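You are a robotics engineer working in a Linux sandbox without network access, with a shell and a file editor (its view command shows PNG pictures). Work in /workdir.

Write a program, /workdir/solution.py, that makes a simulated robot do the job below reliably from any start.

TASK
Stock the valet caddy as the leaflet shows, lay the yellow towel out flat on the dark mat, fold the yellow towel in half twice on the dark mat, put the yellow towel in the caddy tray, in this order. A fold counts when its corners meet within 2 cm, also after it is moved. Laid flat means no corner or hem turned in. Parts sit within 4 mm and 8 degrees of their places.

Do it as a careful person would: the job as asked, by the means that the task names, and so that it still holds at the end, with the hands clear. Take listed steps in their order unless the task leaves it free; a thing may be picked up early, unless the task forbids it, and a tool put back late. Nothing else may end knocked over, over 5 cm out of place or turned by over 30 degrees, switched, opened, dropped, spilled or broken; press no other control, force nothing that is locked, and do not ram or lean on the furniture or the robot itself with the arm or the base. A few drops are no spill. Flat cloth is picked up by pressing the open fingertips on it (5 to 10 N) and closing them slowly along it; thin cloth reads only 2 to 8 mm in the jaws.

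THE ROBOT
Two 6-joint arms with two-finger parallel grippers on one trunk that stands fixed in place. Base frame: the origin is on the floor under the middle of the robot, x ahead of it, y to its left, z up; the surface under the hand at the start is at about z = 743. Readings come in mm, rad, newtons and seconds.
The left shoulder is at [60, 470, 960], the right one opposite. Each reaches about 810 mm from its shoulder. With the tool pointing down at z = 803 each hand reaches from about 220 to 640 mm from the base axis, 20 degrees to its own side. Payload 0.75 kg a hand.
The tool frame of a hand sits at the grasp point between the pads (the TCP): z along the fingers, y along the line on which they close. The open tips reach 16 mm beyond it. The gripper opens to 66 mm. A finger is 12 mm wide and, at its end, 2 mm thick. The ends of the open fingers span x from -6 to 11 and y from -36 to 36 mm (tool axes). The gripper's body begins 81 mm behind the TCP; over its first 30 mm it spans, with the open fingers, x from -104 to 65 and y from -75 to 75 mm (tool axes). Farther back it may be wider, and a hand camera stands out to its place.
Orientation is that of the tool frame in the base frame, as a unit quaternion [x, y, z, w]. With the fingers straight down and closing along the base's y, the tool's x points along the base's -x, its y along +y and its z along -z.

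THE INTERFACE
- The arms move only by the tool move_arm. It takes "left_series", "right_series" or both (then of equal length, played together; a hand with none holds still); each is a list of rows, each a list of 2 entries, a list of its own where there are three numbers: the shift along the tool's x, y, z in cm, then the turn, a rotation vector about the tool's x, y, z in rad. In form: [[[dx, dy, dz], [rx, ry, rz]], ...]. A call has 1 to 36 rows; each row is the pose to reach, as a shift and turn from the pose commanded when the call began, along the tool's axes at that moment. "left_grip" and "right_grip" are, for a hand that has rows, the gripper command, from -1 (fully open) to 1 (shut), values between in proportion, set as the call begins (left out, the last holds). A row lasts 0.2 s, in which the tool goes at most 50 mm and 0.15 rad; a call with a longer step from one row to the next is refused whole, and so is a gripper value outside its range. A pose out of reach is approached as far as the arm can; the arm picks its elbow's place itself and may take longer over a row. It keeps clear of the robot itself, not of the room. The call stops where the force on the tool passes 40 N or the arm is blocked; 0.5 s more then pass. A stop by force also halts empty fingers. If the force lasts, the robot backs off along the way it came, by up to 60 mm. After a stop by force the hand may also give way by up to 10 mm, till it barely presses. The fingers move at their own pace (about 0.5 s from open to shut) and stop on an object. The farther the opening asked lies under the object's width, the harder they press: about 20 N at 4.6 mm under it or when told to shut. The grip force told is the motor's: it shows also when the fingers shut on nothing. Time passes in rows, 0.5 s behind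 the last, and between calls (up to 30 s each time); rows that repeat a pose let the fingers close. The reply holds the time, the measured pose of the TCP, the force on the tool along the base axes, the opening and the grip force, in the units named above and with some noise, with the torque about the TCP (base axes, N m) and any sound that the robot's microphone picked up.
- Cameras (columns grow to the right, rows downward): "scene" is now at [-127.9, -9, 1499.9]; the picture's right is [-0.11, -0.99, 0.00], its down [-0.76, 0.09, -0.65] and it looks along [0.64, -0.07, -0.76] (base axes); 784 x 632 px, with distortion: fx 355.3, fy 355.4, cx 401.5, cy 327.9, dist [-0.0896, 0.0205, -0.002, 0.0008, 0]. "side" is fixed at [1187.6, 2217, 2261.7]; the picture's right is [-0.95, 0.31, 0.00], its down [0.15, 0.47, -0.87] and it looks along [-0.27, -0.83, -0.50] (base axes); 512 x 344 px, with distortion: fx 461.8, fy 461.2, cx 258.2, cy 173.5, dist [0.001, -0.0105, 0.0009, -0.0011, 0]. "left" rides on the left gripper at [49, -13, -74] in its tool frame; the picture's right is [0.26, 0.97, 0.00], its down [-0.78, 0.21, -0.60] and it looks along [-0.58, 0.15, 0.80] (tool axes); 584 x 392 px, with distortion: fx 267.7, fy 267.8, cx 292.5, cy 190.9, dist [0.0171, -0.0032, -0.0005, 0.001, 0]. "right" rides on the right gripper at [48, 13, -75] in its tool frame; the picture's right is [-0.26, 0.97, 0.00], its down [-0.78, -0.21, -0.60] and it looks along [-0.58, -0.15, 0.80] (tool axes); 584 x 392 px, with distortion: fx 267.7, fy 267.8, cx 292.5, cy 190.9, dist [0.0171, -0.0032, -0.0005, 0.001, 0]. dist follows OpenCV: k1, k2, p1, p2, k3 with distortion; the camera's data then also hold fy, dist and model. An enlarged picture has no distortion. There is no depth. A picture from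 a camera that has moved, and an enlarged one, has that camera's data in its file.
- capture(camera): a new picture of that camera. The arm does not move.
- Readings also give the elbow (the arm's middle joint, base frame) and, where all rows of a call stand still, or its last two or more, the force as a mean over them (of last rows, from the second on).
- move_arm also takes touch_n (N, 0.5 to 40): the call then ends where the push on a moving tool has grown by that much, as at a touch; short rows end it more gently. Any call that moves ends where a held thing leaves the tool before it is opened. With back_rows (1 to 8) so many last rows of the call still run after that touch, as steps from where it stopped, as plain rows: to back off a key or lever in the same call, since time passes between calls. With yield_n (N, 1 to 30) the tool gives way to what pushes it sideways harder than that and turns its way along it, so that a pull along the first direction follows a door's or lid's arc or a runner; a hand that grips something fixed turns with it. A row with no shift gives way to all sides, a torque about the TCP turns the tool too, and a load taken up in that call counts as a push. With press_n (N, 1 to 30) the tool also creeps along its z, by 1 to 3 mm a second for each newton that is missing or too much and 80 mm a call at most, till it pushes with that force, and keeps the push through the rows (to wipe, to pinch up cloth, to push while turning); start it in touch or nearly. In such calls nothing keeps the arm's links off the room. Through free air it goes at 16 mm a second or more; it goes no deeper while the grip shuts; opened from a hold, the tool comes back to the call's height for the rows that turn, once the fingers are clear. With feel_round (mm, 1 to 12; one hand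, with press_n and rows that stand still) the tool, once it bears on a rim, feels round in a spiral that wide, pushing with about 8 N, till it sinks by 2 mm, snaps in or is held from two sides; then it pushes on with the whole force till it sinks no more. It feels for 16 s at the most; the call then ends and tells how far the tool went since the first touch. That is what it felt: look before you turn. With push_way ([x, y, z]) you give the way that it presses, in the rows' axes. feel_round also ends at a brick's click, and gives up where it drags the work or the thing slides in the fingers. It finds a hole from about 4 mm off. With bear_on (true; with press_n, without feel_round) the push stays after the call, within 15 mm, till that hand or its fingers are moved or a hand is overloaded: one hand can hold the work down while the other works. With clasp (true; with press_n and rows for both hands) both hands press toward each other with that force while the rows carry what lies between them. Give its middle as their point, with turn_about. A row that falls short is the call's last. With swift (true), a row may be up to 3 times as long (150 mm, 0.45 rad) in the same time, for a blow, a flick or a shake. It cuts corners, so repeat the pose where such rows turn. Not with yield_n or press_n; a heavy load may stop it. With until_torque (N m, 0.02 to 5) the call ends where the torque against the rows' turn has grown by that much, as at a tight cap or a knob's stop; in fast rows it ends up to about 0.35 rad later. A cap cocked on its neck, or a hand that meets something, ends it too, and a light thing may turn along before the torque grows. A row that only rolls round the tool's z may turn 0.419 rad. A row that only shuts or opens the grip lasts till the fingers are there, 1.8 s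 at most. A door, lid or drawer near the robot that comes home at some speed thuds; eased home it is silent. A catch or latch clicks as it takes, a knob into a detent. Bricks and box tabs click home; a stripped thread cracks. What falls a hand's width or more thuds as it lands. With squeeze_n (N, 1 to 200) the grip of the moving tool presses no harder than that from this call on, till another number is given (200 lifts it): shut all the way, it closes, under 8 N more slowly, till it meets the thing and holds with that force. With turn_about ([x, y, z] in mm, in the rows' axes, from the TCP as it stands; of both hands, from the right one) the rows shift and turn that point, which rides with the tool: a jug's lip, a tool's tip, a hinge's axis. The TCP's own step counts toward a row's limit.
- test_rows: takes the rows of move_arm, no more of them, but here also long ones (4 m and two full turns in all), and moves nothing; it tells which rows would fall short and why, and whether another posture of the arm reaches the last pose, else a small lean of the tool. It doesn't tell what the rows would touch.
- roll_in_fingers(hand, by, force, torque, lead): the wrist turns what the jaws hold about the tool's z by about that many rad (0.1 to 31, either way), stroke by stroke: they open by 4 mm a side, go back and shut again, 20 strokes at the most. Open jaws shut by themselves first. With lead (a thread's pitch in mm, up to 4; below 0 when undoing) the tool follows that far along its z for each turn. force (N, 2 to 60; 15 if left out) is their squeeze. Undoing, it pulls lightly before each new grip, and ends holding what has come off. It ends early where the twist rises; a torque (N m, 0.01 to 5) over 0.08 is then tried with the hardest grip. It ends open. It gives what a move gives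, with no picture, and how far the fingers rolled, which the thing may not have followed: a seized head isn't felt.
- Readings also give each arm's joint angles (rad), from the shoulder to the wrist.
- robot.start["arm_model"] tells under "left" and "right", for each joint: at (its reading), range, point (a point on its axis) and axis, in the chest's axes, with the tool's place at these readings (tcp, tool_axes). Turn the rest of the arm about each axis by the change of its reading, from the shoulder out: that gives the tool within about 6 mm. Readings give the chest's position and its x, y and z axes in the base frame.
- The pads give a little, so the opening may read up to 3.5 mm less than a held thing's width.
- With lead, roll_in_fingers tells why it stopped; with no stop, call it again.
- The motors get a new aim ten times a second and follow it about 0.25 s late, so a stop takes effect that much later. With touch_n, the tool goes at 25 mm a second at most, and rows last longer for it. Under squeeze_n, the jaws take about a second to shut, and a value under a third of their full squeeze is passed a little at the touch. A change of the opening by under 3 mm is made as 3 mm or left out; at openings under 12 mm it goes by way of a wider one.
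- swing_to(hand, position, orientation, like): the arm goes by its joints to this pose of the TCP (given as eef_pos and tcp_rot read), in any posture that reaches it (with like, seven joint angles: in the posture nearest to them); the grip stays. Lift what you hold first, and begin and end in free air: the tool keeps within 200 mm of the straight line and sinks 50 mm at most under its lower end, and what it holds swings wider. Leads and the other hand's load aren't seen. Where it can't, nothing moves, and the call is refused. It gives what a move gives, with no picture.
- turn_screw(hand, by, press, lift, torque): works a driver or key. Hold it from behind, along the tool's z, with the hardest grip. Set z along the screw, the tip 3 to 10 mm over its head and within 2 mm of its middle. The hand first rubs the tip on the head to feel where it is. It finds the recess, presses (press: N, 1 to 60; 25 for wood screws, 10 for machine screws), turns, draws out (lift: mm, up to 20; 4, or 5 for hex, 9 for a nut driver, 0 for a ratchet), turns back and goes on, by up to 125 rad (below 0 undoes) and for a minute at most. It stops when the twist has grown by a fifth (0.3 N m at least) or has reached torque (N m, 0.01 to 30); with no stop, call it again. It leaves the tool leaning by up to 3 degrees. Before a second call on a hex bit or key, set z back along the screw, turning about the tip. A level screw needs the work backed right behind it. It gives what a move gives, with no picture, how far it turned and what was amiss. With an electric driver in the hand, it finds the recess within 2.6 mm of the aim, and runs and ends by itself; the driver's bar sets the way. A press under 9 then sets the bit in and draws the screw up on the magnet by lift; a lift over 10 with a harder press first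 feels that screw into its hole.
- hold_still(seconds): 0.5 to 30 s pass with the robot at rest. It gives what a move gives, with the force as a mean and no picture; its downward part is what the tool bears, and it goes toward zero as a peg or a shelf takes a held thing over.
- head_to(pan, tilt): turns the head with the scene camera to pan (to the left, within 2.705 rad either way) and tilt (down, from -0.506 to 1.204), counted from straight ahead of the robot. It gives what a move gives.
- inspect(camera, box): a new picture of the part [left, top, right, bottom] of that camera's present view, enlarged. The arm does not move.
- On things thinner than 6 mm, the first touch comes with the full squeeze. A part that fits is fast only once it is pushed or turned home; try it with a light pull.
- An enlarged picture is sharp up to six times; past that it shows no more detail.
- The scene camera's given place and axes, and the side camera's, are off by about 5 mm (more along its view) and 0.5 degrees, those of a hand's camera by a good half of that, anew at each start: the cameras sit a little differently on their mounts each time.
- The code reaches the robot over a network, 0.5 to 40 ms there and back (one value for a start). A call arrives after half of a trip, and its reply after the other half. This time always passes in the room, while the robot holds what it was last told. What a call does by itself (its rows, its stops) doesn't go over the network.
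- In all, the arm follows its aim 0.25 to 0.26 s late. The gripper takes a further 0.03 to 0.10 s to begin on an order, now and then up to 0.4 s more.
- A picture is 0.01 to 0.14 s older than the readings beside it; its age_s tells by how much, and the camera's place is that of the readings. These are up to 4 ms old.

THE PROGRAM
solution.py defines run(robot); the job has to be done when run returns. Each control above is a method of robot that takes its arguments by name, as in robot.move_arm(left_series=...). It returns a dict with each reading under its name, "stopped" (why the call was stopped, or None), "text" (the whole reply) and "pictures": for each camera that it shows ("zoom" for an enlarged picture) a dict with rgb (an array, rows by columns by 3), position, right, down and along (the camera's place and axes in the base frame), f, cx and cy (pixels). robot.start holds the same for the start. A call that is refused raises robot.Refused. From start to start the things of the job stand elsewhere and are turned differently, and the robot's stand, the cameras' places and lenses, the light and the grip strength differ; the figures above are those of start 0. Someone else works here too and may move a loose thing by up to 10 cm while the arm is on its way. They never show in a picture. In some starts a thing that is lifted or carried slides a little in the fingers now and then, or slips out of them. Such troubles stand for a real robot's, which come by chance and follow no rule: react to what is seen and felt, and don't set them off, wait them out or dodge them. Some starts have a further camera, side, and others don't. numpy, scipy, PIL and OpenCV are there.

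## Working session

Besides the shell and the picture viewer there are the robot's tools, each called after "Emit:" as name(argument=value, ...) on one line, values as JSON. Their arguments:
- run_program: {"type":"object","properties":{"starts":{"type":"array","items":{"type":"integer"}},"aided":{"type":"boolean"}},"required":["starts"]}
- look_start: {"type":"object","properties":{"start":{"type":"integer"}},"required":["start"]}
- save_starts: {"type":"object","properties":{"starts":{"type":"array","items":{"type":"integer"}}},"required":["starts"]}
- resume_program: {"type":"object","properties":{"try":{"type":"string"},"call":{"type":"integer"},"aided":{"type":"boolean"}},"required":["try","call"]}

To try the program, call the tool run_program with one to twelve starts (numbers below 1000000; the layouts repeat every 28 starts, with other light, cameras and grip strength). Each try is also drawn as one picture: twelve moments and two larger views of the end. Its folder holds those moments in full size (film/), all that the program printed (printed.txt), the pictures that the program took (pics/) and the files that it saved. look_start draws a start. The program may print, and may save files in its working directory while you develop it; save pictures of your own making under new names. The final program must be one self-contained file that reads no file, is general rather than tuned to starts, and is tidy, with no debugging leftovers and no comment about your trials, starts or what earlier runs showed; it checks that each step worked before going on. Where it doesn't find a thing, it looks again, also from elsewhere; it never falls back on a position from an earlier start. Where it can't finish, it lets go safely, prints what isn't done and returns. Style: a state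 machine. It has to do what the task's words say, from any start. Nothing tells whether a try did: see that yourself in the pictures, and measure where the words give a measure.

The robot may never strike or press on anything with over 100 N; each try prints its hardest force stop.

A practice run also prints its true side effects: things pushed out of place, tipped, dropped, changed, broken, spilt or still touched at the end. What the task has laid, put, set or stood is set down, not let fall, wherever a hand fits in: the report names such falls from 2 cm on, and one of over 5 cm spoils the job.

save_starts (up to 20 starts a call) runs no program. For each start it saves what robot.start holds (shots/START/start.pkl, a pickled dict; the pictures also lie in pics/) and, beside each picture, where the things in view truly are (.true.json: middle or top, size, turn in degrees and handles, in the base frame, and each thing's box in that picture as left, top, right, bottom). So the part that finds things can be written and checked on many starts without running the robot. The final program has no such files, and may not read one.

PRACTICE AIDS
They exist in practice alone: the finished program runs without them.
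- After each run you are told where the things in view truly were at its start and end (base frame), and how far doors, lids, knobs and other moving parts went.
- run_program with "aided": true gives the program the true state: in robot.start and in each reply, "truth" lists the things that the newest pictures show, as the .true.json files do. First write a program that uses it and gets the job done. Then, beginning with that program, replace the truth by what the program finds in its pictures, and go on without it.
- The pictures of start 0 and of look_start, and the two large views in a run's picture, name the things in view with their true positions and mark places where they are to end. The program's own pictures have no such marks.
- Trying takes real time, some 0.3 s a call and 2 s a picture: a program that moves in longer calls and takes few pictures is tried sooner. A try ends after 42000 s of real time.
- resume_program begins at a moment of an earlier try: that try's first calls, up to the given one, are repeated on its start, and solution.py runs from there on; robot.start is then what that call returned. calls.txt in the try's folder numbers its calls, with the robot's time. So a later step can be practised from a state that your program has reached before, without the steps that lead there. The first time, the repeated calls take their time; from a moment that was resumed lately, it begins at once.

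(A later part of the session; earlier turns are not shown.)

```bash
cd /workdir; cat src/90_towel_job.py
```

```text
EASY_REACH = np.array([428.0, 0.0])         # both hands reach the near and far hem of a towel that lies here
FOLDING = [(190, 170), (146, 110), (118, 92)]    # the fingertips' way: short of the other end, and height
OVERLAP = np.array([0.0, 0.0])              # a corner is laid so far beyond the one under it, as the layers creep
RIDGE_OPENING = 50.0
MOST_PULLS = 5                              # at the hems, each time that the towel has been laid
TRAY_OFFSET = np.array([0.0, 11.0])         # the folded towel is drawn so far beyond the tray's middle
STRIP = np.tile([WHOLE, HALF], 2)
ASIDE = 0.52                                # the left hand's tilt that makes room for the right


class Job(Stocking):
    """The further states, which spread, fold and stow the towel."""

    def __init__(self, robot):
        super().__init__(robot)
        self.towel = None       # its outline as last seen
        self.left_at = None     # where it was last put down
        self.shunned = None     # a point at which it has no corner to be taken
        self.layered = False    # whether its corners may lie on one another
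        self.turns = {}         # for each hand that holds a corner, the yaw at which to lay it
        self.lip = False        # whether its far hem was left standing up
        self.inset = HEM_INSET  # how far from its corners that hem was held
        self.drawn = None       # the way along which it was drawn into the tray
        self.tended = []        # the pulls at its hems since it was laid
        self.spreads = 0        # how often it has been spread since it was opened out

    def free_near(self, spot, room=SIDE / 2 + 92):
        """The point nearest to a spot that leaves some room between itself and the stocked caddy."""
        return np.array([spot[0], max([spot[1]] + [foot[1] + room for _, foot in self.standing()])])

    def on_mat_near(self, spot):
        """The like, for the middle of the towel when it is to lie wholly on the mat."""
        play = MAT_HALF - SIDE / 2 - [9, 12]
        return np.clip(self.free_near(spot), self.mat.origin - play, self.mat.origin + play)

    def on_mat(self, outline):
        return bool(np.all(np.abs(self.mat.local(outline.border)) < MAT_HALF + 4 * FRINGE))

    def seek_towel(self):
        spots = [self.left_at] * (self.left_at is not None) + list(self.mat.world([[100, 370], [0, 0], [0, -400]]))
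        for spot in spots:
            self.towel = scan(self.rig, self.rig.arms, spot, 430 if self.towel else 330)
            if len(self.towel.border):
                self.left_at = self.towel.middle
                return self.towel
        raise Trouble("the towel is not to be seen")

    def find_towel(self):
        """Looks at the towel and decides what it needs next."""
        for arm in self.rig.arms:
            arm.obstacles = self.standing()
        outline = self.seek_towel()
        towel('scan')  # dev
        if abs(outline.box()[0].yaw) > 0.5 or not outline.measures(WHOLE, 90, 25, 90):
            return State.DRAW_OUT
        flat, lipped = outline.is_flat(), self.lip and outline.measures(WHOLE, 32, 12, 24)
        placed = abs(outline.box()[0].yaw) < 0.2 and self.on_mat(outline)
        if placed and flat:
            return State.FOLD_ONCE
        if lipped:
            return State.TURN_BACK
        if not flat and len(self.tended) < MOST_PULLS and any(self.stretchings()):
            return State.STRETCH
        if placed and outline.is_flat(ease=5.0):
            return State.FOLD_ONCE
        return State.SPREAD if outline.flaw(*NEAR_HEM) < 40 and self.spreads < 3 else State.DRAW_OUT

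    def corner_pinch(self, arm, corner, inward, along, turn, laid_yaw, slide=STILL):
        """The place at which to pinch near a corner, so that the hand has about the laid yaw
        once it has made a turn."""
        middle = corner + (FLAP + PINCH_OPENING / 2) * inward + HEM_INSET * along
        return pinch_place(arm, middle, inward, self.level_at(middle) + 1.5, laid_yaw - turn, stroke=slide)

    def draw_out(self):
        """Hangs the towel from its best corner and draws it out along the bench."""
        rig, (left, right) = self.rig, self.rig.arms
        inner, scale = (self.towel.middle, 40) if self.shunned is None else (self.shunned, 8)
        for corner in sorted(self.towel.corners(), key=lambda corner: corner.flaw - length(corner.point - inner) / scale):
            along, inward = sorted(corner.ways, key=lambda way: way @ across(corner.inward))
            turn = wrap(-math.pi / 4 - bearing(inward))
            slides = [-45 * along - 25 * inward, -45 * along, -70 * inward] * self.layered + [STILL]
            pinches = ((self.corner_pinch(left, corner.point, inward, along, turn, -0.7 * math.pi, slide), slide) for slide in slides)
            place, slide = next(((place, slide) for place, slide in pinches if place), (None, None))
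            if place:
                break
        else:
            return self.fetch()
        trace('corner', corner.point, corner.flaw, corner.parts, place.yaw, turn, 'slide', slide)  # dev
        rig.rest(right)
        self.shunned = place.tip[:2]
        if not pinch(rig, left, place, slide):
            raise Trouble("the fingers did not catch the towel")
        drop = math.sqrt(2) * SIDE - 40
        start = np.array([max(self.mat.origin[0] - 120, 325), max(self.mat.origin[1] - 170, -160)])
        yaw = min(place.yaw + turn + 2 * math.pi * np.arange(-1, 2), key=lambda yaw: abs(yaw + 0.7))
        self.left_at, self.shunned, self.spreads = np.array([start[0], 180.0]), None, 0
        lead(rig, {left: [at(place.tip[:2] + 50 * corner.inward, MAT_Z + drop + 25)]}, speed=160)
        lead(rig, {left: [at(start, MAT_Z + drop + 25)]}, {left: yaw}, pause=4)
        lead(rig, {left: [[start[0], y, MAT_Z + z] for y, z in ((start[1] + 100, drop - 40), (290, 50), (350, 25))]})
        towel('kite')  # dev
        return State.DOUBLE

    def fetch(self):
        """Brings a towel whose corners the left hand does not reach to the middle."""
        rig, outline = self.rig, self.towel
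        points = outline.border + 35 * unit(outline.middle - outline.border)
        arm = min(rig.arms, key=lambda arm: length(outline.middle - arm.shoulder[:2]))
        middle = min([outline.middle, *points], key=lambda point: max(length(point - arm.shoulder[:2]), 580))
        rig.rest(rig.other(arm))
        places = [pinch_place(arm, middle, across(heading(yaw)), CLOTH_Z + 8, yaw)
                  for yaw in arm.azimuth(middle) + np.arange(-2.4, 2.5, 0.4)]
        if not pinch(rig, arm, max(filter(None, places), default=None,
                                   key=lambda place: clearance(place, PINCH_OPENING, self.standing()))):
            raise Trouble("the fingers did not catch the towel")
        self.lay_down([arm])
        return State.FIND_TOWEL

    def double(self):
        """Takes the towel's trailing corner with the other hand and lays the towel down
        doubled, so that a corner next to the first one stands out on top."""
        rig, (left, right) = self.rig, self.rig.arms
        held = left.place.tip[:2]
        outline = glance(rig, right, held - 1.15 * SIDE * LEFTWARD)
        tip = outline.border[length(outline.border - held).argmax()]
        near = outline.border[length(outline.border - tip) < 80]
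        inward = unit(unit(near - tip).sum(0))
        trace('tip', tip, length(tip - held), inward, [(c.point, c.flaw) for c in outline.corners()[:1]])  # dev
        self.layered = bool(length(tip - held) < 1.05 * SIDE)
        if self.layered:
            raise Trouble("the towel is not held by a corner")
        for middle, way in ((tip + 56 * inward - 13 * across(inward), inward), (tip + 35 * inward, across(inward))):
            if pinch(rig, right, pinch_place(right, middle, way, self.level_at(middle) + 1.5, 0.3)):
                break
        else:
            raise Trouble("the fingers did not catch the towel")
        drop, width = 0.72 * SIDE, span(rig) - 2
        end = np.array([DECK_X + drop + 125, max(self.mat.origin[1] + 55, -90)])
        track = laying(end, AHEAD, drop, 70.0, 24.0)
        lifted = at(between_hands(rig) - 50 * LEFTWARD, track[0, 2])
        self.left_at = end - 80 * AHEAD
        lead(rig, abreast(rig, [lifted, track[0] + [45, 10, 0]], width),
             {right: right.place.yaw + wrap(math.pi / 2 - bearing(inward))})
        width = tauten(rig, 365.0)
        lead(rig, abreast(rig, track[:1], width), pause=3)
        towel('hang1')  # dev
        lead(rig, abreast(rig, track[1:], width), speed=110)
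        unpinch(rig, {right: -LEFTWARD})
        towel('triangle')  # dev
        return State.TAKE_SECOND

    def take_second(self):
        """Takes the corner next to the one that the left hand holds."""
        rig, (left, right) = self.rig, self.rig.arms
        held = left.place.tip[:2]
        outline = glance(rig, right, held - [0.65 * SIDE, 0.65 * SIDE])
        corners = [corner for corner in outline.corners() if 0.72 < length(corner.point - held) / SIDE < 1.06]
        trace('second', [(c.point, c.flaw, length(c.point - held)) for c in corners[:2]])  # dev
        if not corners or corners[0].flaw > 8:
            raise Trouble("no second corner of the towel stands out")
        corner = corners[0]
        along, inward = sorted(corner.ways, key=lambda way: -way @ (held - corner.point))
        turn = -bearing(inward)
        place, laid_yaw = self.corner_pinch(right, corner.point, inward, along, turn, math.pi / 2), left.place.yaw + math.pi / 4
        if length(corner.point - held) < 270:
            lead(rig, {left: [left.place.tip + 10 * UP]}, tilts={left: 0.5}, speed=10)
        if not pinch(rig, right, place):
            raise Trouble("the fingers did not catch the towel")
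        self.turns = {left: laid_yaw, right: place.yaw + turn}
        return State.OPEN_OUT

    def open_out(self):
        """Lifts the towel by the two corners and lays it out toward the robot."""
        rig, middle = self.rig, self.on_mat_near(EASY_REACH - 25 * LEFTWARD)
        track = laying(middle - (SIDE / 2 - 42 - FLAP) * AHEAD, -AHEAD, SIDE - 47 - FLAP, 60.0, 23.0)
        top, width = track[0, 2], min(span(rig), SIDE - 2 * HEM_INSET - 20)
        way = unit((rig.left.place.tip - rig.right.place.tip)[:2])
        self.left_at = middle
        lead(rig, abreast(rig, [at(between_hands(rig) + 60 * AHEAD, top)], width, way))
        lead(rig, abreast(rig, [at(middle, top)], width), self.turns)
        width = tauten(rig, SIDE - HEM_INSET)
        lead(rig, abreast(rig, track[:1], width), pause=4)
        lead(rig, abreast(rig, track[1:], width), speed=110)
        towel('laid2'); trace('span', span(rig), width)  # dev
        unpinch(rig, {arm: -AHEAD + 0.25 * arm.side * LEFTWARD for arm in rig.arms})
        self.tended, self.lip = [], False
        return State.FIND_TOWEL

    def pulls(self, hem):
        """The ways to take the slack out of a hem, the best first: for each hand a spot and a stroke.
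        One hand hardly reaches the hem on the other's side, so it may only hold the cloth down."""
        (ends, outward), (short, hollow) = self.towel.ends(hem), self.towel.slack(hem)
        ways = unit(ends - ends[::-1])
        runs = (0.5 - 0.4 * ways @ AHEAD) * short + 0.7 * hollow + 3       # pleats lie near, where the towel was held
        yield "both ends", zip(self.rig.arms, ends, runs[:, None] * ways + 3 * outward)
        if hem in (LEFT_HEM, RIGHT_HEM):
            order = 1 if hem == LEFT_HEM else -1
            arms, (far, near), way = self.rig.arms[::order], ends[::order], order * ways[0]
            if hollow > 8:
                yield "far end", zip(arms, (far, near + 20 * way), ((runs.sum() - 3) * way + 3 * outward, STILL))
            for aside in (50, 0, -50) * bool(short > 8):
                pin = self.towel.middle + 70 * way + aside * outward
                yield "near end", zip(arms, (near, pin), (-(short + 4) * way + 3 * outward, STILL))

    def stretchings(self):
        """The pulls at slack hems that are in reach and have not been tried yet, the worst hem first."""
        slacks = {hem: self.towel.slack(hem) for hem in (LEFT_HEM, NEAR_HEM, RIGHT_HEM, FAR_HEM)}
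        trace('slacks', *slacks.items())  # dev
        for hem in sorted((hem for hem in slacks if slacks[hem].sum() > 10), key=lambda hem: -slacks[hem] @ [1, 2]):
            for kind, pull in self.pulls(hem):
                if (hem, kind) not in self.tended:
                    drags = {arm: (pull_place(arm, at(spot, self.level_at(spot) + LAYER), stroke), stroke)
                             for arm, spot, stroke in pull}
                    if all(place for place, _ in drags.values()):
                        yield (hem, kind), drags

    def stretch(self):
        """Draws the ends of a hem apart, which opens pleats and pulls out what is tucked in between them."""
        pull, drags = next(self.stretchings())
        trace('HEM', *pull, *[stroke for _, stroke in drags.values()])  # dev
        self.tended.append(pull)
        pull_apart(self.rig, drags)
        return State.FIND_TOWEL

    def turn_over(self, hem, depths, middle, pitch):
        """Takes a hem with one fingertip of each hand standing so deep within it, the first depth
        that catches it, and lays the towel out around a middle with that hem on the other side.
        Returns where the fingertips are to let go."""
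        rig, way, grasps = self.rig, AHEAD if hem == NEAR_HEM else -AHEAD, []
        corners, inward = self.towel.hem(*hem)
        spots = {arm: corner + FRINGE * inward + self.inset * unit(other - corner)
                 for arm, corner, other in zip(rig.arms, corners, corners[::-1])}

        def place(arm, depth):
            held = spots[arm] + depth * inward
            return scoop_place(arm, held, np.sign(depth) * inward, self.level_at(held), int(depth > 0), -arm.side * math.pi / 2)

        hover(rig, {arm: place(arm, depths[0]) for arm in rig.arms}, SCOOP_OPENING)
        for arm in rig.arms:
            for depth in depths:
                scoop(rig, arm, place(arm, depth), np.sign(depth) * inward)
                trace('ERR hem', arm.name, depth, arm.width)  # dev
                if has_cloth(arm):
                    grasps.append(max(depth, 16.0))
                    break
            else:
                raise Trouble("the fingers did not catch the towel's hem")
        self.left_at, self.tended, self.lip = middle, [], hem == NEAR_HEM
        track = laying(middle + (SIDE / 2 - min(grasps)) * way, way, SIDE - min(grasps), 50.0, 14.0)
        width = hoist(rig, inward, at([EASY_REACH[0], middle[1]], track[0, 2]), wrap(bearing(way) - bearing(inward)))
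        if hem == FAR_HEM:
            width = tauten(rig, SIDE - self.inset)
        lead(rig, abreast(rig, track[:1], width), pause=4)
        towel('hang'); trace('ERR tips', rig.left.place.tip, rig.right.place.tip)  # dev
        lead(rig, abreast(rig, track[1:], width), leans=dict.fromkeys(rig.arms, -pitch * way), speed=110)
< truncated lines 255-265 >

    def turn_back(self):
        """Turns the towel over onto the mat by the lip, which bends the crease out of it."""
        middle, self.lip = self.on_mat_near(EASY_REACH + [12, 0]), False
        room = middle[0] - SIDE / 2 - DECK_X
        self.turn_over(FAR_HEM, [-8.0, HEM_GRASP], middle, 0.3 if room > 110 else 0.05)
        let_lie(self.rig, dict.fromkeys(self.rig.arms, -AHEAD), 20.0)
        return State.FIND_TOWEL

    def fold_once(self):
        """Pinches the towel up along its middle, so that its halves fall together, and lays it
        down with its ends near and far and its open side to the right."""
        rig, corners = self.rig, self.towel.quad()
        near_end = max(DECK_X + 105, self.mat.origin[0] - MAT_HALF[0] + 25)
        end = self.free_near([near_end + SIDE / 2, max(-40, self.mat.origin[1] - 50)], 244.0).clip(None, [math.inf, 0])
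        sides = corners[:2].mean(0), corners[2:].mean(0)
        line = unit(sides[0] - sides[1])
        c = towel('before'); Dev.before = c; trace('ERR true', corners.mean(0) - c[:, :2].mean(0))  # dev
        track, tilts = skimming(end, LEFTWARD, SIDE / 2 - 14), {rig.left: 0.25, rig.right: 0.0}
        pinch_together(rig, {arm: pinch_place(arm, side - arm.side * 50 * line, across(line), CLOTH_Z, -math.pi / 2, 1.2 * tilts[arm])
                             for arm, side in zip(rig.arms, sides)}, RIDGE_OPENING)
        self.left_at, self.shunned, self.layered = end - SIDE / 6 * LEFTWARD, end, True
        width = hoist(rig, STILL, at(end - 60 * LEFTWARD, track[0, 2] + 10), wrap(math.pi - bearing(line)), tilts)
        lead(rig, abreast(rig, track[:1], width, -AHEAD), tilts=tilts, speed=80, pause=3)
        towel('hung'); trace('ERR end', end, rig.left.place.tip, rig.right.place.tip); jaws(rig, rig.left); jaws(rig, rig.right)  # dev
        lead(rig, abreast(rig, track[1:], width, -AHEAD), tilts=tilts, speed=80)
        towel('fold1')  # dev
        let_lie(rig, dict.fromkeys(rig.arms, 0.5 * LEFTWARD))
        self.withdraw()
        return State.MATCH_ONCE

    def match_once(self):
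        """Lays the upper half's edge on the lower half's at both ends. Slack would push it out
        again, and is therefore drawn round the crease."""
        rig, arm, level = self.rig, self.rig.right, MAT_Z + 2 * LAYER
        rig.rest(rig.left)
        trace('FOLD turned', fold_dist(towel('turned')))  # dev
        if not self.seek_towel().measures(STRIP, 45, 25, 35):
            raise Trouble("the first fold is not even")
        rig.rest(rig.left)
        for number in (NEAR_RIGHT, FAR_RIGHT):
            corner, outwards = self.towel.corner(number)
            side, end = sorted(outwards, key=lambda way: way @ LEFTWARD)
            corner = self.towel.outermost(side + end)
            slack = match_edges(rig, arm, corner - 9 * side, outwards, level, side[None], np.zeros(1))[0]
            towel('swept')  # dev
            by_crease = drag_place(arm, at(corner - 60 * end - (SIDE / 2 - 40) * side, level), arm.place.yaw, -slack * side)
            if slack > 8 and by_crease:
                with Drag(rig, arm, by_crease) as drag:
                    drag.to(drag.spot - (slack - 2) * side, tries=3)
                trace('VARIANT slack', round(slack)); towel('matched')  # dev
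        if not self.seek_towel().measures(STRIP, 45, 25, 35):
            raise Trouble("the first fold is not even")
        return State.FOLD_AGAIN

    def take_end(self):
        """Scoops up both layers of the folded towel's near end; returns how far each hand holds it
        from its corner, inward and to the left."""
        rig, (left, right), offsets = self.rig, self.rig.arms, {}
        corners, inward = self.towel.hem(*NEAR_HEM)
        corners = dict(zip(rig.arms, corners))

        def place(arm, attempt=0):
            inset, tilt = (-20, ASIDE) if arm is left else (24, 0.0)
            grasp = END_GRASP + 4 * attempt
            held = corners[arm] + (FRINGE + grasp) * inward + inset * across(inward)
            return scoop_place(arm, held, inward, MAT_Z, 2, -math.pi / 2, tilt, grasp)

        hover(rig, {arm: place(arm) for arm in rig.arms}, SCOOP_OPENING)
        for arm, least, most in ((right, 1.2, 7.0), (left, 1.2, 20.0)):
            for attempt in range(3):
                held = scoop(rig, arm, place(arm, attempt), inward, END_GRASP + 4 * attempt)
                trace('ERR scooped', arm.name, arm.width)  # dev
                if least < arm.width < most:
                    break
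            if not has_cloth(arm):
                raise Trouble("the fingers did not catch the towel's end")
            offsets[arm] = Frame(corners[arm], bearing(inward)).local(held)
        return offsets

    def fold_again(self):
        """Lifts the near end and draws it back till the far one is in easy reach; then lays it on that one."""
        rig, (left, right), corners = self.rig, self.rig.arms, self.towel.quad()
        way = unit(np.array([1, -1, -1, 1]) @ corners)
        offsets = self.take_end()
        width, line = 0.99 * span(rig), unit((left.place.tip - right.place.tip)[:2])
        ahead = max(EASY_REACH[0], self.mat.origin[0] - 42) - between_hands(rig)[0]
        far_end = Frame(between_hands(rig) + ahead * way, bearing(way))
        track = [at(far_end.world([-back, 0]), MAT_Z + height) for back, height in [(ahead - 10, 70)] + FOLDING]
        self.left_at, self.shunned = far_end.world([-SIDE / 4, 0]), far_end.world([-SIDE / 2, SIDE / 4])
        towel('held'); trace('ERR held', *offsets.values(), [arm.width for arm in rig.arms])  # dev
        lead(rig, abreast(rig, track[:2], width, line), tilts={left: ASIDE}, speed=90, pause=2)
        towel('pulled')  # dev
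        guess = far_end.world([25, -width / 2 - offsets[right][1]])
        for tilt, stops in ((-0.22, track[2:]), (-0.36, [track[-1] + at(20 * across(way), 0.0)]), (-0.02, track[-1:])):
            lead(rig, abreast(rig, stops, width, line), tilts={left: ASIDE, right: tilt}, speed=90, pause=3)
            view = rig.look(right)
            under = Outline([view], guess, 200).corner_near(guess, [-way, across(way)])
            keep('lower', view, guess=guess, side=-1); trace('ERR lower', guess, under)  # dev
            if under is not None:
                break
        else:
            raise Trouble("the towel's far end is not to be seen")
        spot = Frame(under, far_end.yaw).world(offsets[right] * [-1, 1] + OVERLAP)
        ends = {arm: at(spot + shift, MAT_Z + 4 * LAYER + 7)
                for arm, shift in ((right, 0), (left, (offsets[right] - offsets[left])[0] * way + width * across(way)))}
        yaw = far_end.yaw - math.pi / 2

        def room(leans):
            place = Place(np.zeros(3), yaw, leans[1] * heading(yaw) - leans[0] * way).with_tip(ends[right])
            return min(7.0, clearance(right.within_reach(place).with_tip(ends[right]), SCOOP_OPENING, right.obstacles))

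        pitch, shy = max(itertools.product((0.6, 0.4, 0.2, 0.0), (0.0, 0.07, 0.14)), key=room)
        trace('shy', (pitch, shy))  # dev
        lead(rig, {arm: [end + at(-75 * way, 58.0), end + at(-45 * way, 30.0), end + 6 * UP] for arm, end in ends.items()},
             dict.fromkeys(ends, yaw), {left: ASIDE + shy, right: shy}, {right: -pitch * way}, speed=70, pause=2)
        for _ in range(2):
            rig.go({arm: arm.place.with_tip(end) for arm, end in ends.items()}, speed=30, pause=2)
        towel('placed'); trace('ERR tips', *[arm.place.tip - end for arm, end in ends.items()])  # dev
        let_lie(rig, dict.fromkeys(ends, way))
        self.withdraw()
        return State.MATCH_AGAIN

    def match_again(self):
        """Strokes the top corner flat and lays it on the others."""
        rig, level = self.rig, MAT_Z + 4 * LAYER
        if not self.seek_towel().measures(HALF, 35, 35, 40) or self.towel.seam() > 0.14:
            raise Trouble("the second fold is not even")
        trace('FRAME', self.towel.box()[0].yaw); trace('FOLD rough', fold_dist(towel('rough')))  # dev
        rig.rest(rig.left)
        corner, outwards = self.towel.corner(FAR_RIGHT)
        stroke_out(rig, rig.right, corner, unit([2, 1] @ outwards), level)
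        towel('smoothed')  # dev
        even = self.seek_towel().measures(HALF, 30, 25, 30)
        trace('FRAME', self.towel.box()[0].yaw); trace('FOLD2', fold_dist(towel('fold2')))  # dev
        if not even:
            raise Trouble("the second fold is not even")
        return State.STOW

    def withdraw(self):
        """Raises both hands and parts them."""
        self.rig.go({arm: arm.within_reach(arm.place.at_height(HOVER_Z).shifted([-20, 90 * arm.side, 0]))
                     for arm in self.rig.arms})

    def stowings(self, held, inward):
        """The ways to take the folded towel at a point and draw it over a rim squarely into the tray,
        the best first: the hand's first and last place and the way in which it goes to the last."""
        arm, packet = self.rig.right, Frame(self.towel.quad().mean(0), bearing(inward) - math.pi / 2)
        for quarters, roll in itertools.product((2, 3, 1), (-math.pi / 2, math.pi / 2)):
            grip = scoop_place(arm, held, inward, MAT_Z, 4, roll, grasp=STACK_GRASP)
            laid = Frame(self.caddy.world(TRAY_MIDDLE), self.caddy.yaw + quarters * math.pi / 2)
            end, way = laid.world(packet.local(held) - TRAY_OFFSET), -across(heading(laid.yaw))
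            corners_hidden = abs(wrap(laid.yaw - 2.1 - arm.azimuth(end))) > 2.5
            if grip is None or corners_hidden or over_rim(end, way)[0, 0] < DECK_X + 45:
                continue
            yaw = arm.azimuth(end) + wrap(grip.yaw + laid.yaw - packet.yaw - arm.azimuth(end))
            last = Place(np.zeros(3), yaw, grip.tilt * heading(yaw)).with_tip(at(end, TRAY_Z + 14))
            gap = min(clearance(place, SCOOP_OPENING, arm.obstacles) for place in (last, last.shifted(at(10 * way, 20.0))))
            if gap > 5 and abs(yaw - arm.azimuth(end)) < 2.2 and arm.reaches(last, last.shifted(at(25 * way, 30.0))):
                trace('LAID', quarters, roll, laid.yaw - packet.yaw + self.towel.box()[0].yaw, 0, 0)  # dev
                yield grip, last, way

    def stow(self):
        """Takes the folded towel by the crease that wraps all its layers and draws it over the rim into the tray."""
        rig, arm = self.rig, self.rig.right
        rig.rest(rig.left)
        self.locate_caddy()
        corners, inward = self.towel.hem(*NEAR_HEM)
        place, last, way = next(self.stowings(np.mean(corners, 0) + STACK_GRASP * inward, inward), [None] * 3)
        if place is None:
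            raise Trouble("the folded towel or the tray is out of reach")
        held = scoop(rig, arm, place, inward, STACK_GRASP)
        if not has_cloth(arm):
            raise Trouble("the fingers did not catch the folded towel")
        trace('FOLD held', fold_dist(towel('held3')), arm.width, place.tilt); hanging(rig, arm, 0)  # dev
        drop, tilts, self.drawn = STACK_DROP, {arm: place.tilt}, way
        track = over_rim(last.tip[:2], way)
        high = HOLE_Z + BOTTLE.height + drop + 45
        self.left_at, self.shunned = self.caddy.world(TRAY_MIDDLE), track[-1, :2] - SIDE / 4 * across(way)
        lead(rig, {arm: [at(held + 20 * inward, MAT_Z + 0.5 * drop), at(held + 0.6 * drop * inward, MAT_Z + drop),
                         at(held + 0.6 * drop * inward, high)]}, tilts=tilts, speed=90)
        hanging(rig, arm, 60)  # dev
        lead(rig, {arm: [at(track[0], high)]}, {arm: last.yaw}, tilts, speed=100)
        hanging(rig, arm, 60)  # dev
        lead(rig, {arm: track[:1]}, tilts=tilts, pause=3)
        lead(rig, {arm: track[1:]}, tilts=tilts, speed=70)
        trace('FOLD in', fold_dist(towel('in'))); jaws(rig, arm)  # dev
        let_lie(rig, {arm: 0.6 * way})
        return State.CHECK_TRAY

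    def check_tray(self):
        """Lays the top corner, which creeps as the towel is moved, on the others again."""
        rig, arm = self.rig, self.rig.right
        self.towel = scan(rig, [arm], self.left_at, 330)
        c = towel('tray'); trace('TRAY', self.caddy.local(self.towel.middle) - TRAY_MIDDLE, fold_dist(c))  # dev
        if self.towel.measures(HALF, 45, 35, 50):
            number = length(self.towel.quad() - self.shunned).argmax()
            outwards = self.towel.corner(number)[1]
            corner = self.towel.outermost(outwards.sum(0))
            senses = np.where(outwards @ self.drawn < -0.5, 1, -1)
            match_edges(rig, arm, corner, outwards, TRAY_Z + 4 * LAYER, outwards, senses)
            self.towel = scan(rig, [arm], self.left_at, 330)
            trace('FINAL', fold_dist(towel('tidied')))  # dev
        if not self.towel.measures(HALF, 45, 35, 50):
            raise Trouble("the towel does not lie folded in the tray")
        rig.rest(arm)
        return State.DONE

    def lay_down(self, holders):
        """Puts down the towel, however it hangs from the hands, where both reach it."""
        rig = self.rig
        if len(holders) == 2 and span(rig) < 200:
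            rig.stay([holders.pop()], 3, opening=SCOOP_OPENING)
        for arm in set(rig.arms) - set(holders):
            rig.rest(arm)
        drop = SIDE if len(holders) == 2 else 1.3 * SIDE
        yaws = {arm: np.clip(arm.place.yaw, *arm.azimuth(EASY_REACH) + np.array([-2.0, 2.0])) for arm in holders}
        width = min(span(rig), SIDE - 2 * HEM_INSET) * (len(holders) - 1)
        track = np.array([at(EASY_REACH + [x, 0], MAT_Z + z) for x, z in ((170, drop + 30), (150, 0.8 * drop), (-110, 15))])
        self.left_at, self.shunned = EASY_REACH, track[-1, :2]
        lead(rig, {arm: [at(arm.place.tip, track[0, 2]), *abreast(rig, track, width)[arm]] for arm in holders}, yaws)
        let_lie(rig, {arm: -AHEAD for arm in holders})

    def let_go(self):
        """Puts down whatever the hands hold."""
        super().let_go()
        holders = [arm for arm in self.rig.arms if has_cloth(arm)]
        if any(arm.place.tip[2] > MAT_Z + 45 for arm in holders):
            self.lay_down(holders)
        elif holders:
            self.shunned = holders[0].place.tip[:2]
            let_lie(self.rig, {arm: STILL for arm in holders})

    def recover(self):
        """Lets go with care; failing that, lowers the hands that hold the towel where they are and opens them."""
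        for _ in range(2):
            with suppress(Trouble):
                return self.let_go()
        for arm in self.rig.arms:
            if not arm.load:
                with suppress(Trouble):
                    self.rig.move({arm: arm.within_reach(arm.place.at_height(min(arm.place.point[2], HOVER_Z)))}, speed=60)
                with suppress(Trouble):
                    self.rig.stay([arm], 3, opening=SCOOP_OPENING)

    def stand_clear(self):
        for arm in self.rig.arms:
            with suppress(Trouble):
                self.rig.rest(arm)
```

```bash
cd /workdir; sed -n 250,268p src/90_towel_job.py; cat src/95_run.py src/80_stock.py
```

```text
        if hem == FAR_HEM:
            width = tauten(rig, SIDE - self.inset)
        lead(rig, abreast(rig, track[:1], width), pause=4)
        towel('hang'); trace('ERR tips', rig.left.place.tip, rig.right.place.tip)  # dev
        lead(rig, abreast(rig, track[1:], width), leans=dict.fromkeys(rig.arms, -pitch * way), speed=110)
        towel('laid')  # dev
        return abreast(rig, at(track[-1], CLOTH_Z + 5), width)

    def spread(self):
        """Turns the towel over by its near hem, so that what was tucked under comes to lie on top.
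        The scooped hem keeps a crease and is left standing up as a lip."""
        self.spreads += 1
        self.inset = 22.0 + min(self.towel.raggedness(NEAR_HEM, 60) / 2, 18)
        middle = self.on_mat_near(EASY_REACH).clip([0, -25], [413, 25])
        unroll(self.rig, self.turn_over(NEAR_HEM, [HEM_GRASP], middle, 0.0), AHEAD)
        return State.FIND_TOWEL

    def turn_back(self):
        """Turns the towel over onto the mat by the lip, which bends the crease out of it."""


PATIENCE = 5000.0       # seconds after which the towel is not begun anew
MOST_FAILURES = 6       # of any one state of the stocking
TASKS = {State.CHECK_STOCK: "stock the caddy", State.TURN_BACK: "lay the towel out flat",
         State.MATCH_AGAIN: "fold it twice", State.CHECK_TRAY: "put it in the tray"}       # by their last states
SETBACKS = (Trouble, ValueError, IndexError, cv2.error)     # the others come of a picture that makes no sense


def after_setback(job, state):
    """The state with which to go on once one has failed; None if it is time to give up."""
    job.failures[state] += 1
    if state >= State.FIND_TOWEL:
        return State.FIND_TOWEL if job.failures[state] < 4 * MOST_FAILURES else None
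    if job.failures[state] >= MOST_FAILURES:
        return None
    return State.FIND_CADDY if state >= State.HAND_OVER else state


def run(robot):
    job, state = Job(robot), State.CALIBRATE
    while state is not State.DONE:
        watch(job, state)  # dev
        try:
            following = getattr(job, state.name.lower())()
        except SETBACKS as setback:
            print(f"{state.name}: {setback}")
            blame(setback)  # dev
            job.recover()
            following = after_setback(job, state)
        if following is None or (following is State.DRAW_OUT and job.rig.time > PATIENCE):
            print("Not done:", "; ".join(task for last, task in TASKS.items() if last >= state))
            break
        state = following
    job.stand_clear()
# ---------------------------------------------------------------- the job

class State(IntEnum):
    CALIBRATE = auto()
    READ_LEAFLET = auto()
    FIND_CADDY = auto()
    FIND_PARTS = auto()
    NEXT_PART = auto()
    HAND_OVER = auto()
    SEAT_PART = auto()
    CHECK_STOCK = auto()
    FIND_TOWEL = auto()
    DRAW_OUT = auto()
    DOUBLE = auto()
    TAKE_SECOND = auto()
    OPEN_OUT = auto()
    STRETCH = auto()
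    SPREAD = auto()
    TURN_BACK = auto()
    FOLD_ONCE = auto()
    MATCH_ONCE = auto()
    FOLD_AGAIN = auto()
    MATCH_AGAIN = auto()
    STOW = auto()
    CHECK_TRAY = auto()
    DONE = auto()


class Stocking:
    """The states that find the bench's things and stock the caddy."""

    def __init__(self, robot):
        self.rig = Rig(robot)
        self.first_views = [View(picture) for name, picture in robot.start["pictures"].items() if name != "side"]
        self.failures = Counter()
        self.mat = self.caddy = self.layout = self.part = None
        self.feet = {}          # where the parts stand that are not yet in the caddy
        self.seated = []

    def standing(self, but=None):
        loose = [(part.shape, foot) for part, foot in self.feet.items() if part is not but]
        return loose + [(part.shape, self.seat_of(part)) for part in self.seated]

    def seat_of(self, part):
        return at(self.caddy.world(self.layout[part]), HOLE_Z)

    def level_at(self, xy):
        return MAT_Z if np.all(np.abs(self.mat.local(xy)) < MAT_HALF) else BENCH_Z

    def looks(self, arm, targets, distance, turn=0):
        """Views down on some points; each further turn takes them from another side."""
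        views = []
        for target in targets:
            places = arm.viewpoints(target, distance, HOVER_Z + 40)
            if places:
                self.rig.travel(arm, places[turn % len(places)], height=HOVER_Z + 40,
                                opening=FULL_OPENING, pause=2)
                views.append(self.rig.look(arm))
        return views

    def calibrate(self):
        rig, turn = self.rig, self.failures[State.CALIBRATE]
        mat = self.mat or rough_mat(self.first_views)
        middle = mat.origin if mat else rig.left.shoulder[:2] * [1, 0] + [400.0, 0.0]
        for arm in rig.arms:
            rig.rest(arm)
        shots = [shot for arm in rig.arms for shot in survey(rig, arm, middle, 1 - 0.06 * turn)]
        self.mat = rough_mat([view for _, view in shots])
        if self.mat is None:
            raise Trouble("the mat is not to be seen")
        self.mat, misfit = calibrate(rig, self.mat, shots)
        trace('cal', self.mat.origin, self.mat.yaw * 1000, misfit)  # dev
        keep('cal', dict(mat=self.mat, L=(rig.left.offsets, rig.left.mount), R=(rig.right.offsets, rig.right.mount)))  # dev
        if misfit > 0.6:
            raise Trouble("the pictures of the mat do not agree")
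        for arm in rig.arms:
            balance_white(arm, self.mat, [view for own, view in shots if own is arm])
        return State.READ_LEAFLET

    def read_leaflet(self):
        rig, arm, turn = self.rig, self.rig.right, self.failures[State.READ_LEAFLET]
        for sideways in (-200, -80, -320, 40, 160):
            target = at(self.mat.world([MAT_HALF[0] + 90, sideways - 30 * turn]), 850.0 - 20 * turn)
            place = arm.aimed(target, 400, 0.0, np.array([0.7 - 0.1 * turn, 0.0]))
            if not arm.reaches(place):
                continue
            rig.go({arm: place}, opening=FULL_OPENING, pause=2)
            view = rig.look(arm)
            keep('leaf', view)  # dev
            for corners in caddy_drawings(view)[:3]:
                close = rig.enlarge(arm, view, view.origin + 400 * view.sight(corners) @ view.axes.T, 8)
                keep('leafz', close)  # dev
                for outline in caddy_drawings(close)[:2]:
                    self.layout = read_drawing(close, outline)
                    if self.layout:
                        trace('leaflet', sideways, [self.layout[part][0] for part in PARTS])  # dev
                        return State.FIND_CADDY
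        raise Trouble("the leaflet could not be read")

    def refined_caddy(self, view, caddy):
        for part in self.seated:
            view = without(view, part.shape, at(caddy.world(self.layout[part]), HOLE_Z))
        return measure_caddy(view, caddy, [self.layout[part] for part in self.seated])

    def locate_caddy(self, turn=0):
        arm, views = self.rig.right, []
        around = self.caddy.origin if self.caddy else self.mat.world([0.0, -2 * MAT_HALF[1]])
        for shift in ([0, 0], [0, -150], [120, 0], [-100, 0], [0, 150]):
            views += self.looks(arm, [at(around + shift, BLOCK_Z)], 420, turn)
            caddy, sure = find_caddy(views, around - 250, around + 250)
            trace('caddy', sure, caddy and caddy.origin)  # dev
            if sure > 0.45:
                for view in self.looks(arm, [at(caddy.world(BLOCK.mean(0)), BLOCK_Z)], 330, turn):
                    views.append(view)
                    caddy = find_caddy([view], caddy.origin - 30, caddy.origin + 30)[0] or caddy
                    caddy = self.refined_caddy(view, caddy)
                    if caddy:
                        self.caddy = caddy
                        return view
        raise Trouble("the caddy is not to be seen")

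    def find_caddy(self):
        self.locate_caddy(self.failures[State.FIND_CADDY])
        self.rig.rest(self.rig.right)
        return State.FIND_PARTS

    def find_parts(self):
        rig, turn = self.rig, sum(self.failures.values())
        wanted = [part for part in PARTS if part not in self.seated]
        low, high = self.mat.origin + WORK_AREA
        holes = [at(self.seat_of(part)[:2] + part.shape.radius * heading(np.arange(7)), BLOCK_Z) for part in wanted]
        views = []
        for arm, rows, least in ((rig.left, (480, 330), 0.45), (rig.left, (180, 40), 0.4),
                                 (rig.right, (-100, -350), 0.3)):
            rig.rest(rig.other(arm))
            spots = [[-130, rows[1]], [-130, rows[0]], [20, rows[0]], [20, rows[1]]]
            views += [view.behind(holes) for view in self.looks(arm, at(self.mat.world(spots), 800.0), 360, turn)]
            found = find_parts(views, wanted, low, high)
            keep('items', views)  # dev
            trace('parts', *[(part.colour, xy, sure) for part, (xy, sure) in found.items()])  # dev
            self.feet = {part: at(xy, self.level_at(xy)) for part, (xy, sure) in found.items() if sure > least}
            if len(self.feet) == len(wanted) and (turn == 0 or arm is rig.right):
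                return State.NEXT_PART
        raise Trouble("not all parts are to be seen")

    def next_part(self):
        if not self.feet:
            return State.CHECK_STOCK
        middle = self.handover_spot()
        self.part = min(self.feet, key=lambda part: (part.shape is STICK, self.layout[part][0] != 0,
                                                     length(self.feet[part] - middle)))
        near = length(self.feet[self.part][:2] - self.rig.right.shoulder[:2]) < 570
        return State.SEAT_PART if near else State.HAND_OVER

    def handover_spot(self, part=None):
        """A free spot on the mat, as near to both shoulders as may be."""
        spots = self.mat.world(plan_grid(30 - MAT_HALF, MAT_HALF - 29, 10.0).reshape(-1, 2))
        cost = np.max([length(spots - arm.shoulder[:2]) for arm in self.rig.arms], 0)
        cost += 2 * np.maximum(DECK_X + 125 - spots[:, 0], 0)
        for _, foot in self.standing(but=part) if part else []:
            cost += 3 * np.maximum(90 - length(spots - foot[:2]), 0)
        return at(spots[cost.argmin()], MAT_Z)

    def hand_over(self):
        rig, part = self.rig, self.part
        standing = self.standing(but=part)
        rig.rest(rig.right)
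        pick_up(rig, rig.left, part, self.feet[part], grips(part), standing)
        self.feet[part] = set_down(rig, rig.left, self.handover_spot(part), standing)
        return State.SEAT_PART

    def seat_part(self):
        rig, arm, part = self.rig, self.rig.right, self.part
        rig.rest(rig.left)
        standing = self.standing(but=part)
        load = best_grip(rig, arm, grips(part), self.seat_of(part), standing)[0]
        pick_up(rig, arm, part, self.feet[part], [load], standing)
        yaw = best_grip(rig, arm, [arm.load], self.seat_of(part), standing)[1].yaw
        peek = 7 * heading(yaw)     # so that the hole shows beside the held part
        carry(rig, arm, at(self.seat_of(part)[:2] + peek, BLOCK_Z + 30), yaw, standing)
        for attempt in range(3):
            view = check_load(rig, arm, play=3.0 if attempt else 1.2)
            view = without(view, part.shape, arm.place.world(arm.load.foot))
            caddy = self.refined_caddy(view, self.caddy)
            if caddy is None:
                raise Trouble("the caddy is not where it was")
            trace('  caddy moved', caddy.origin - self.caddy.origin, (caddy.yaw - self.caddy.yaw) * 1000)  # dev
            self.caddy = caddy
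            nudge = 1.5 * (attempt > 0) * heading(2.4 * (attempt + 2 * self.failures[State.SEAT_PART]))
            if sink_into(rig, arm, self.seat_of(part)[:2] + nudge, yaw):
                release(rig, arm)
                report(part)  # dev
                del self.feet[part]
                self.seated.append(part)
                return State.NEXT_PART if self.in_its_hole(rig.look(arm), part) else State.CHECK_STOCK
            rig.go({arm: [arm.load.place(at(self.seat_of(part)[:2] + shift, BLOCK_Z + 25), yaw)
                          for shift in (0.0, peek)]}, speed=50, pause=2)
        raise Trouble(f"the {part.name} does not go into its hole")

    def in_its_hole(self, view, part):
        seat = self.seat_of(part)
        sure = find_parts([view], [part], seat[:2] - 6, seat[:2] + 6, HOLE_Z)[part][1]
        trace('  seated', part.colour, sure)  # dev
        return sure > 0.35

    def check_stock(self):
        """Looks at the caddy, and again from other sides at each part that does not show in its hole."""
        arm = self.rig.right
        view = self.locate_caddy(self.failures[State.CHECK_STOCK])
        keep('stock', view, caddy=self.caddy)  # dev
        missing = []
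        for part in self.seated:
            top = self.seat_of(part) + part.shape.height * UP
            closer = (other for turn in range(4) for other in self.looks(arm, [top], 240, turn))
            if not any(self.in_its_hole(seen, part) for seen in itertools.chain([view], closer)):
                missing.append(part)
        self.rig.rest(arm)
        self.seated = [part for part in self.seated if part not in missing]
        if missing:
            raise Trouble(f"the {missing[0].name} does not stand in its hole")
        return State.FIND_TOWEL if len(self.seated) == len(PARTS) else State.FIND_PARTS

    def let_go(self):
        """Stands a held part on the mat and raises both hands."""
        for arm in self.rig.arms:
            arm.load = arm.load and felt_load(arm)
            if arm.load:
                self.feet[self.part] = set_down(self.rig, arm, self.handover_spot(self.part),
                                                self.standing(but=self.part))
```

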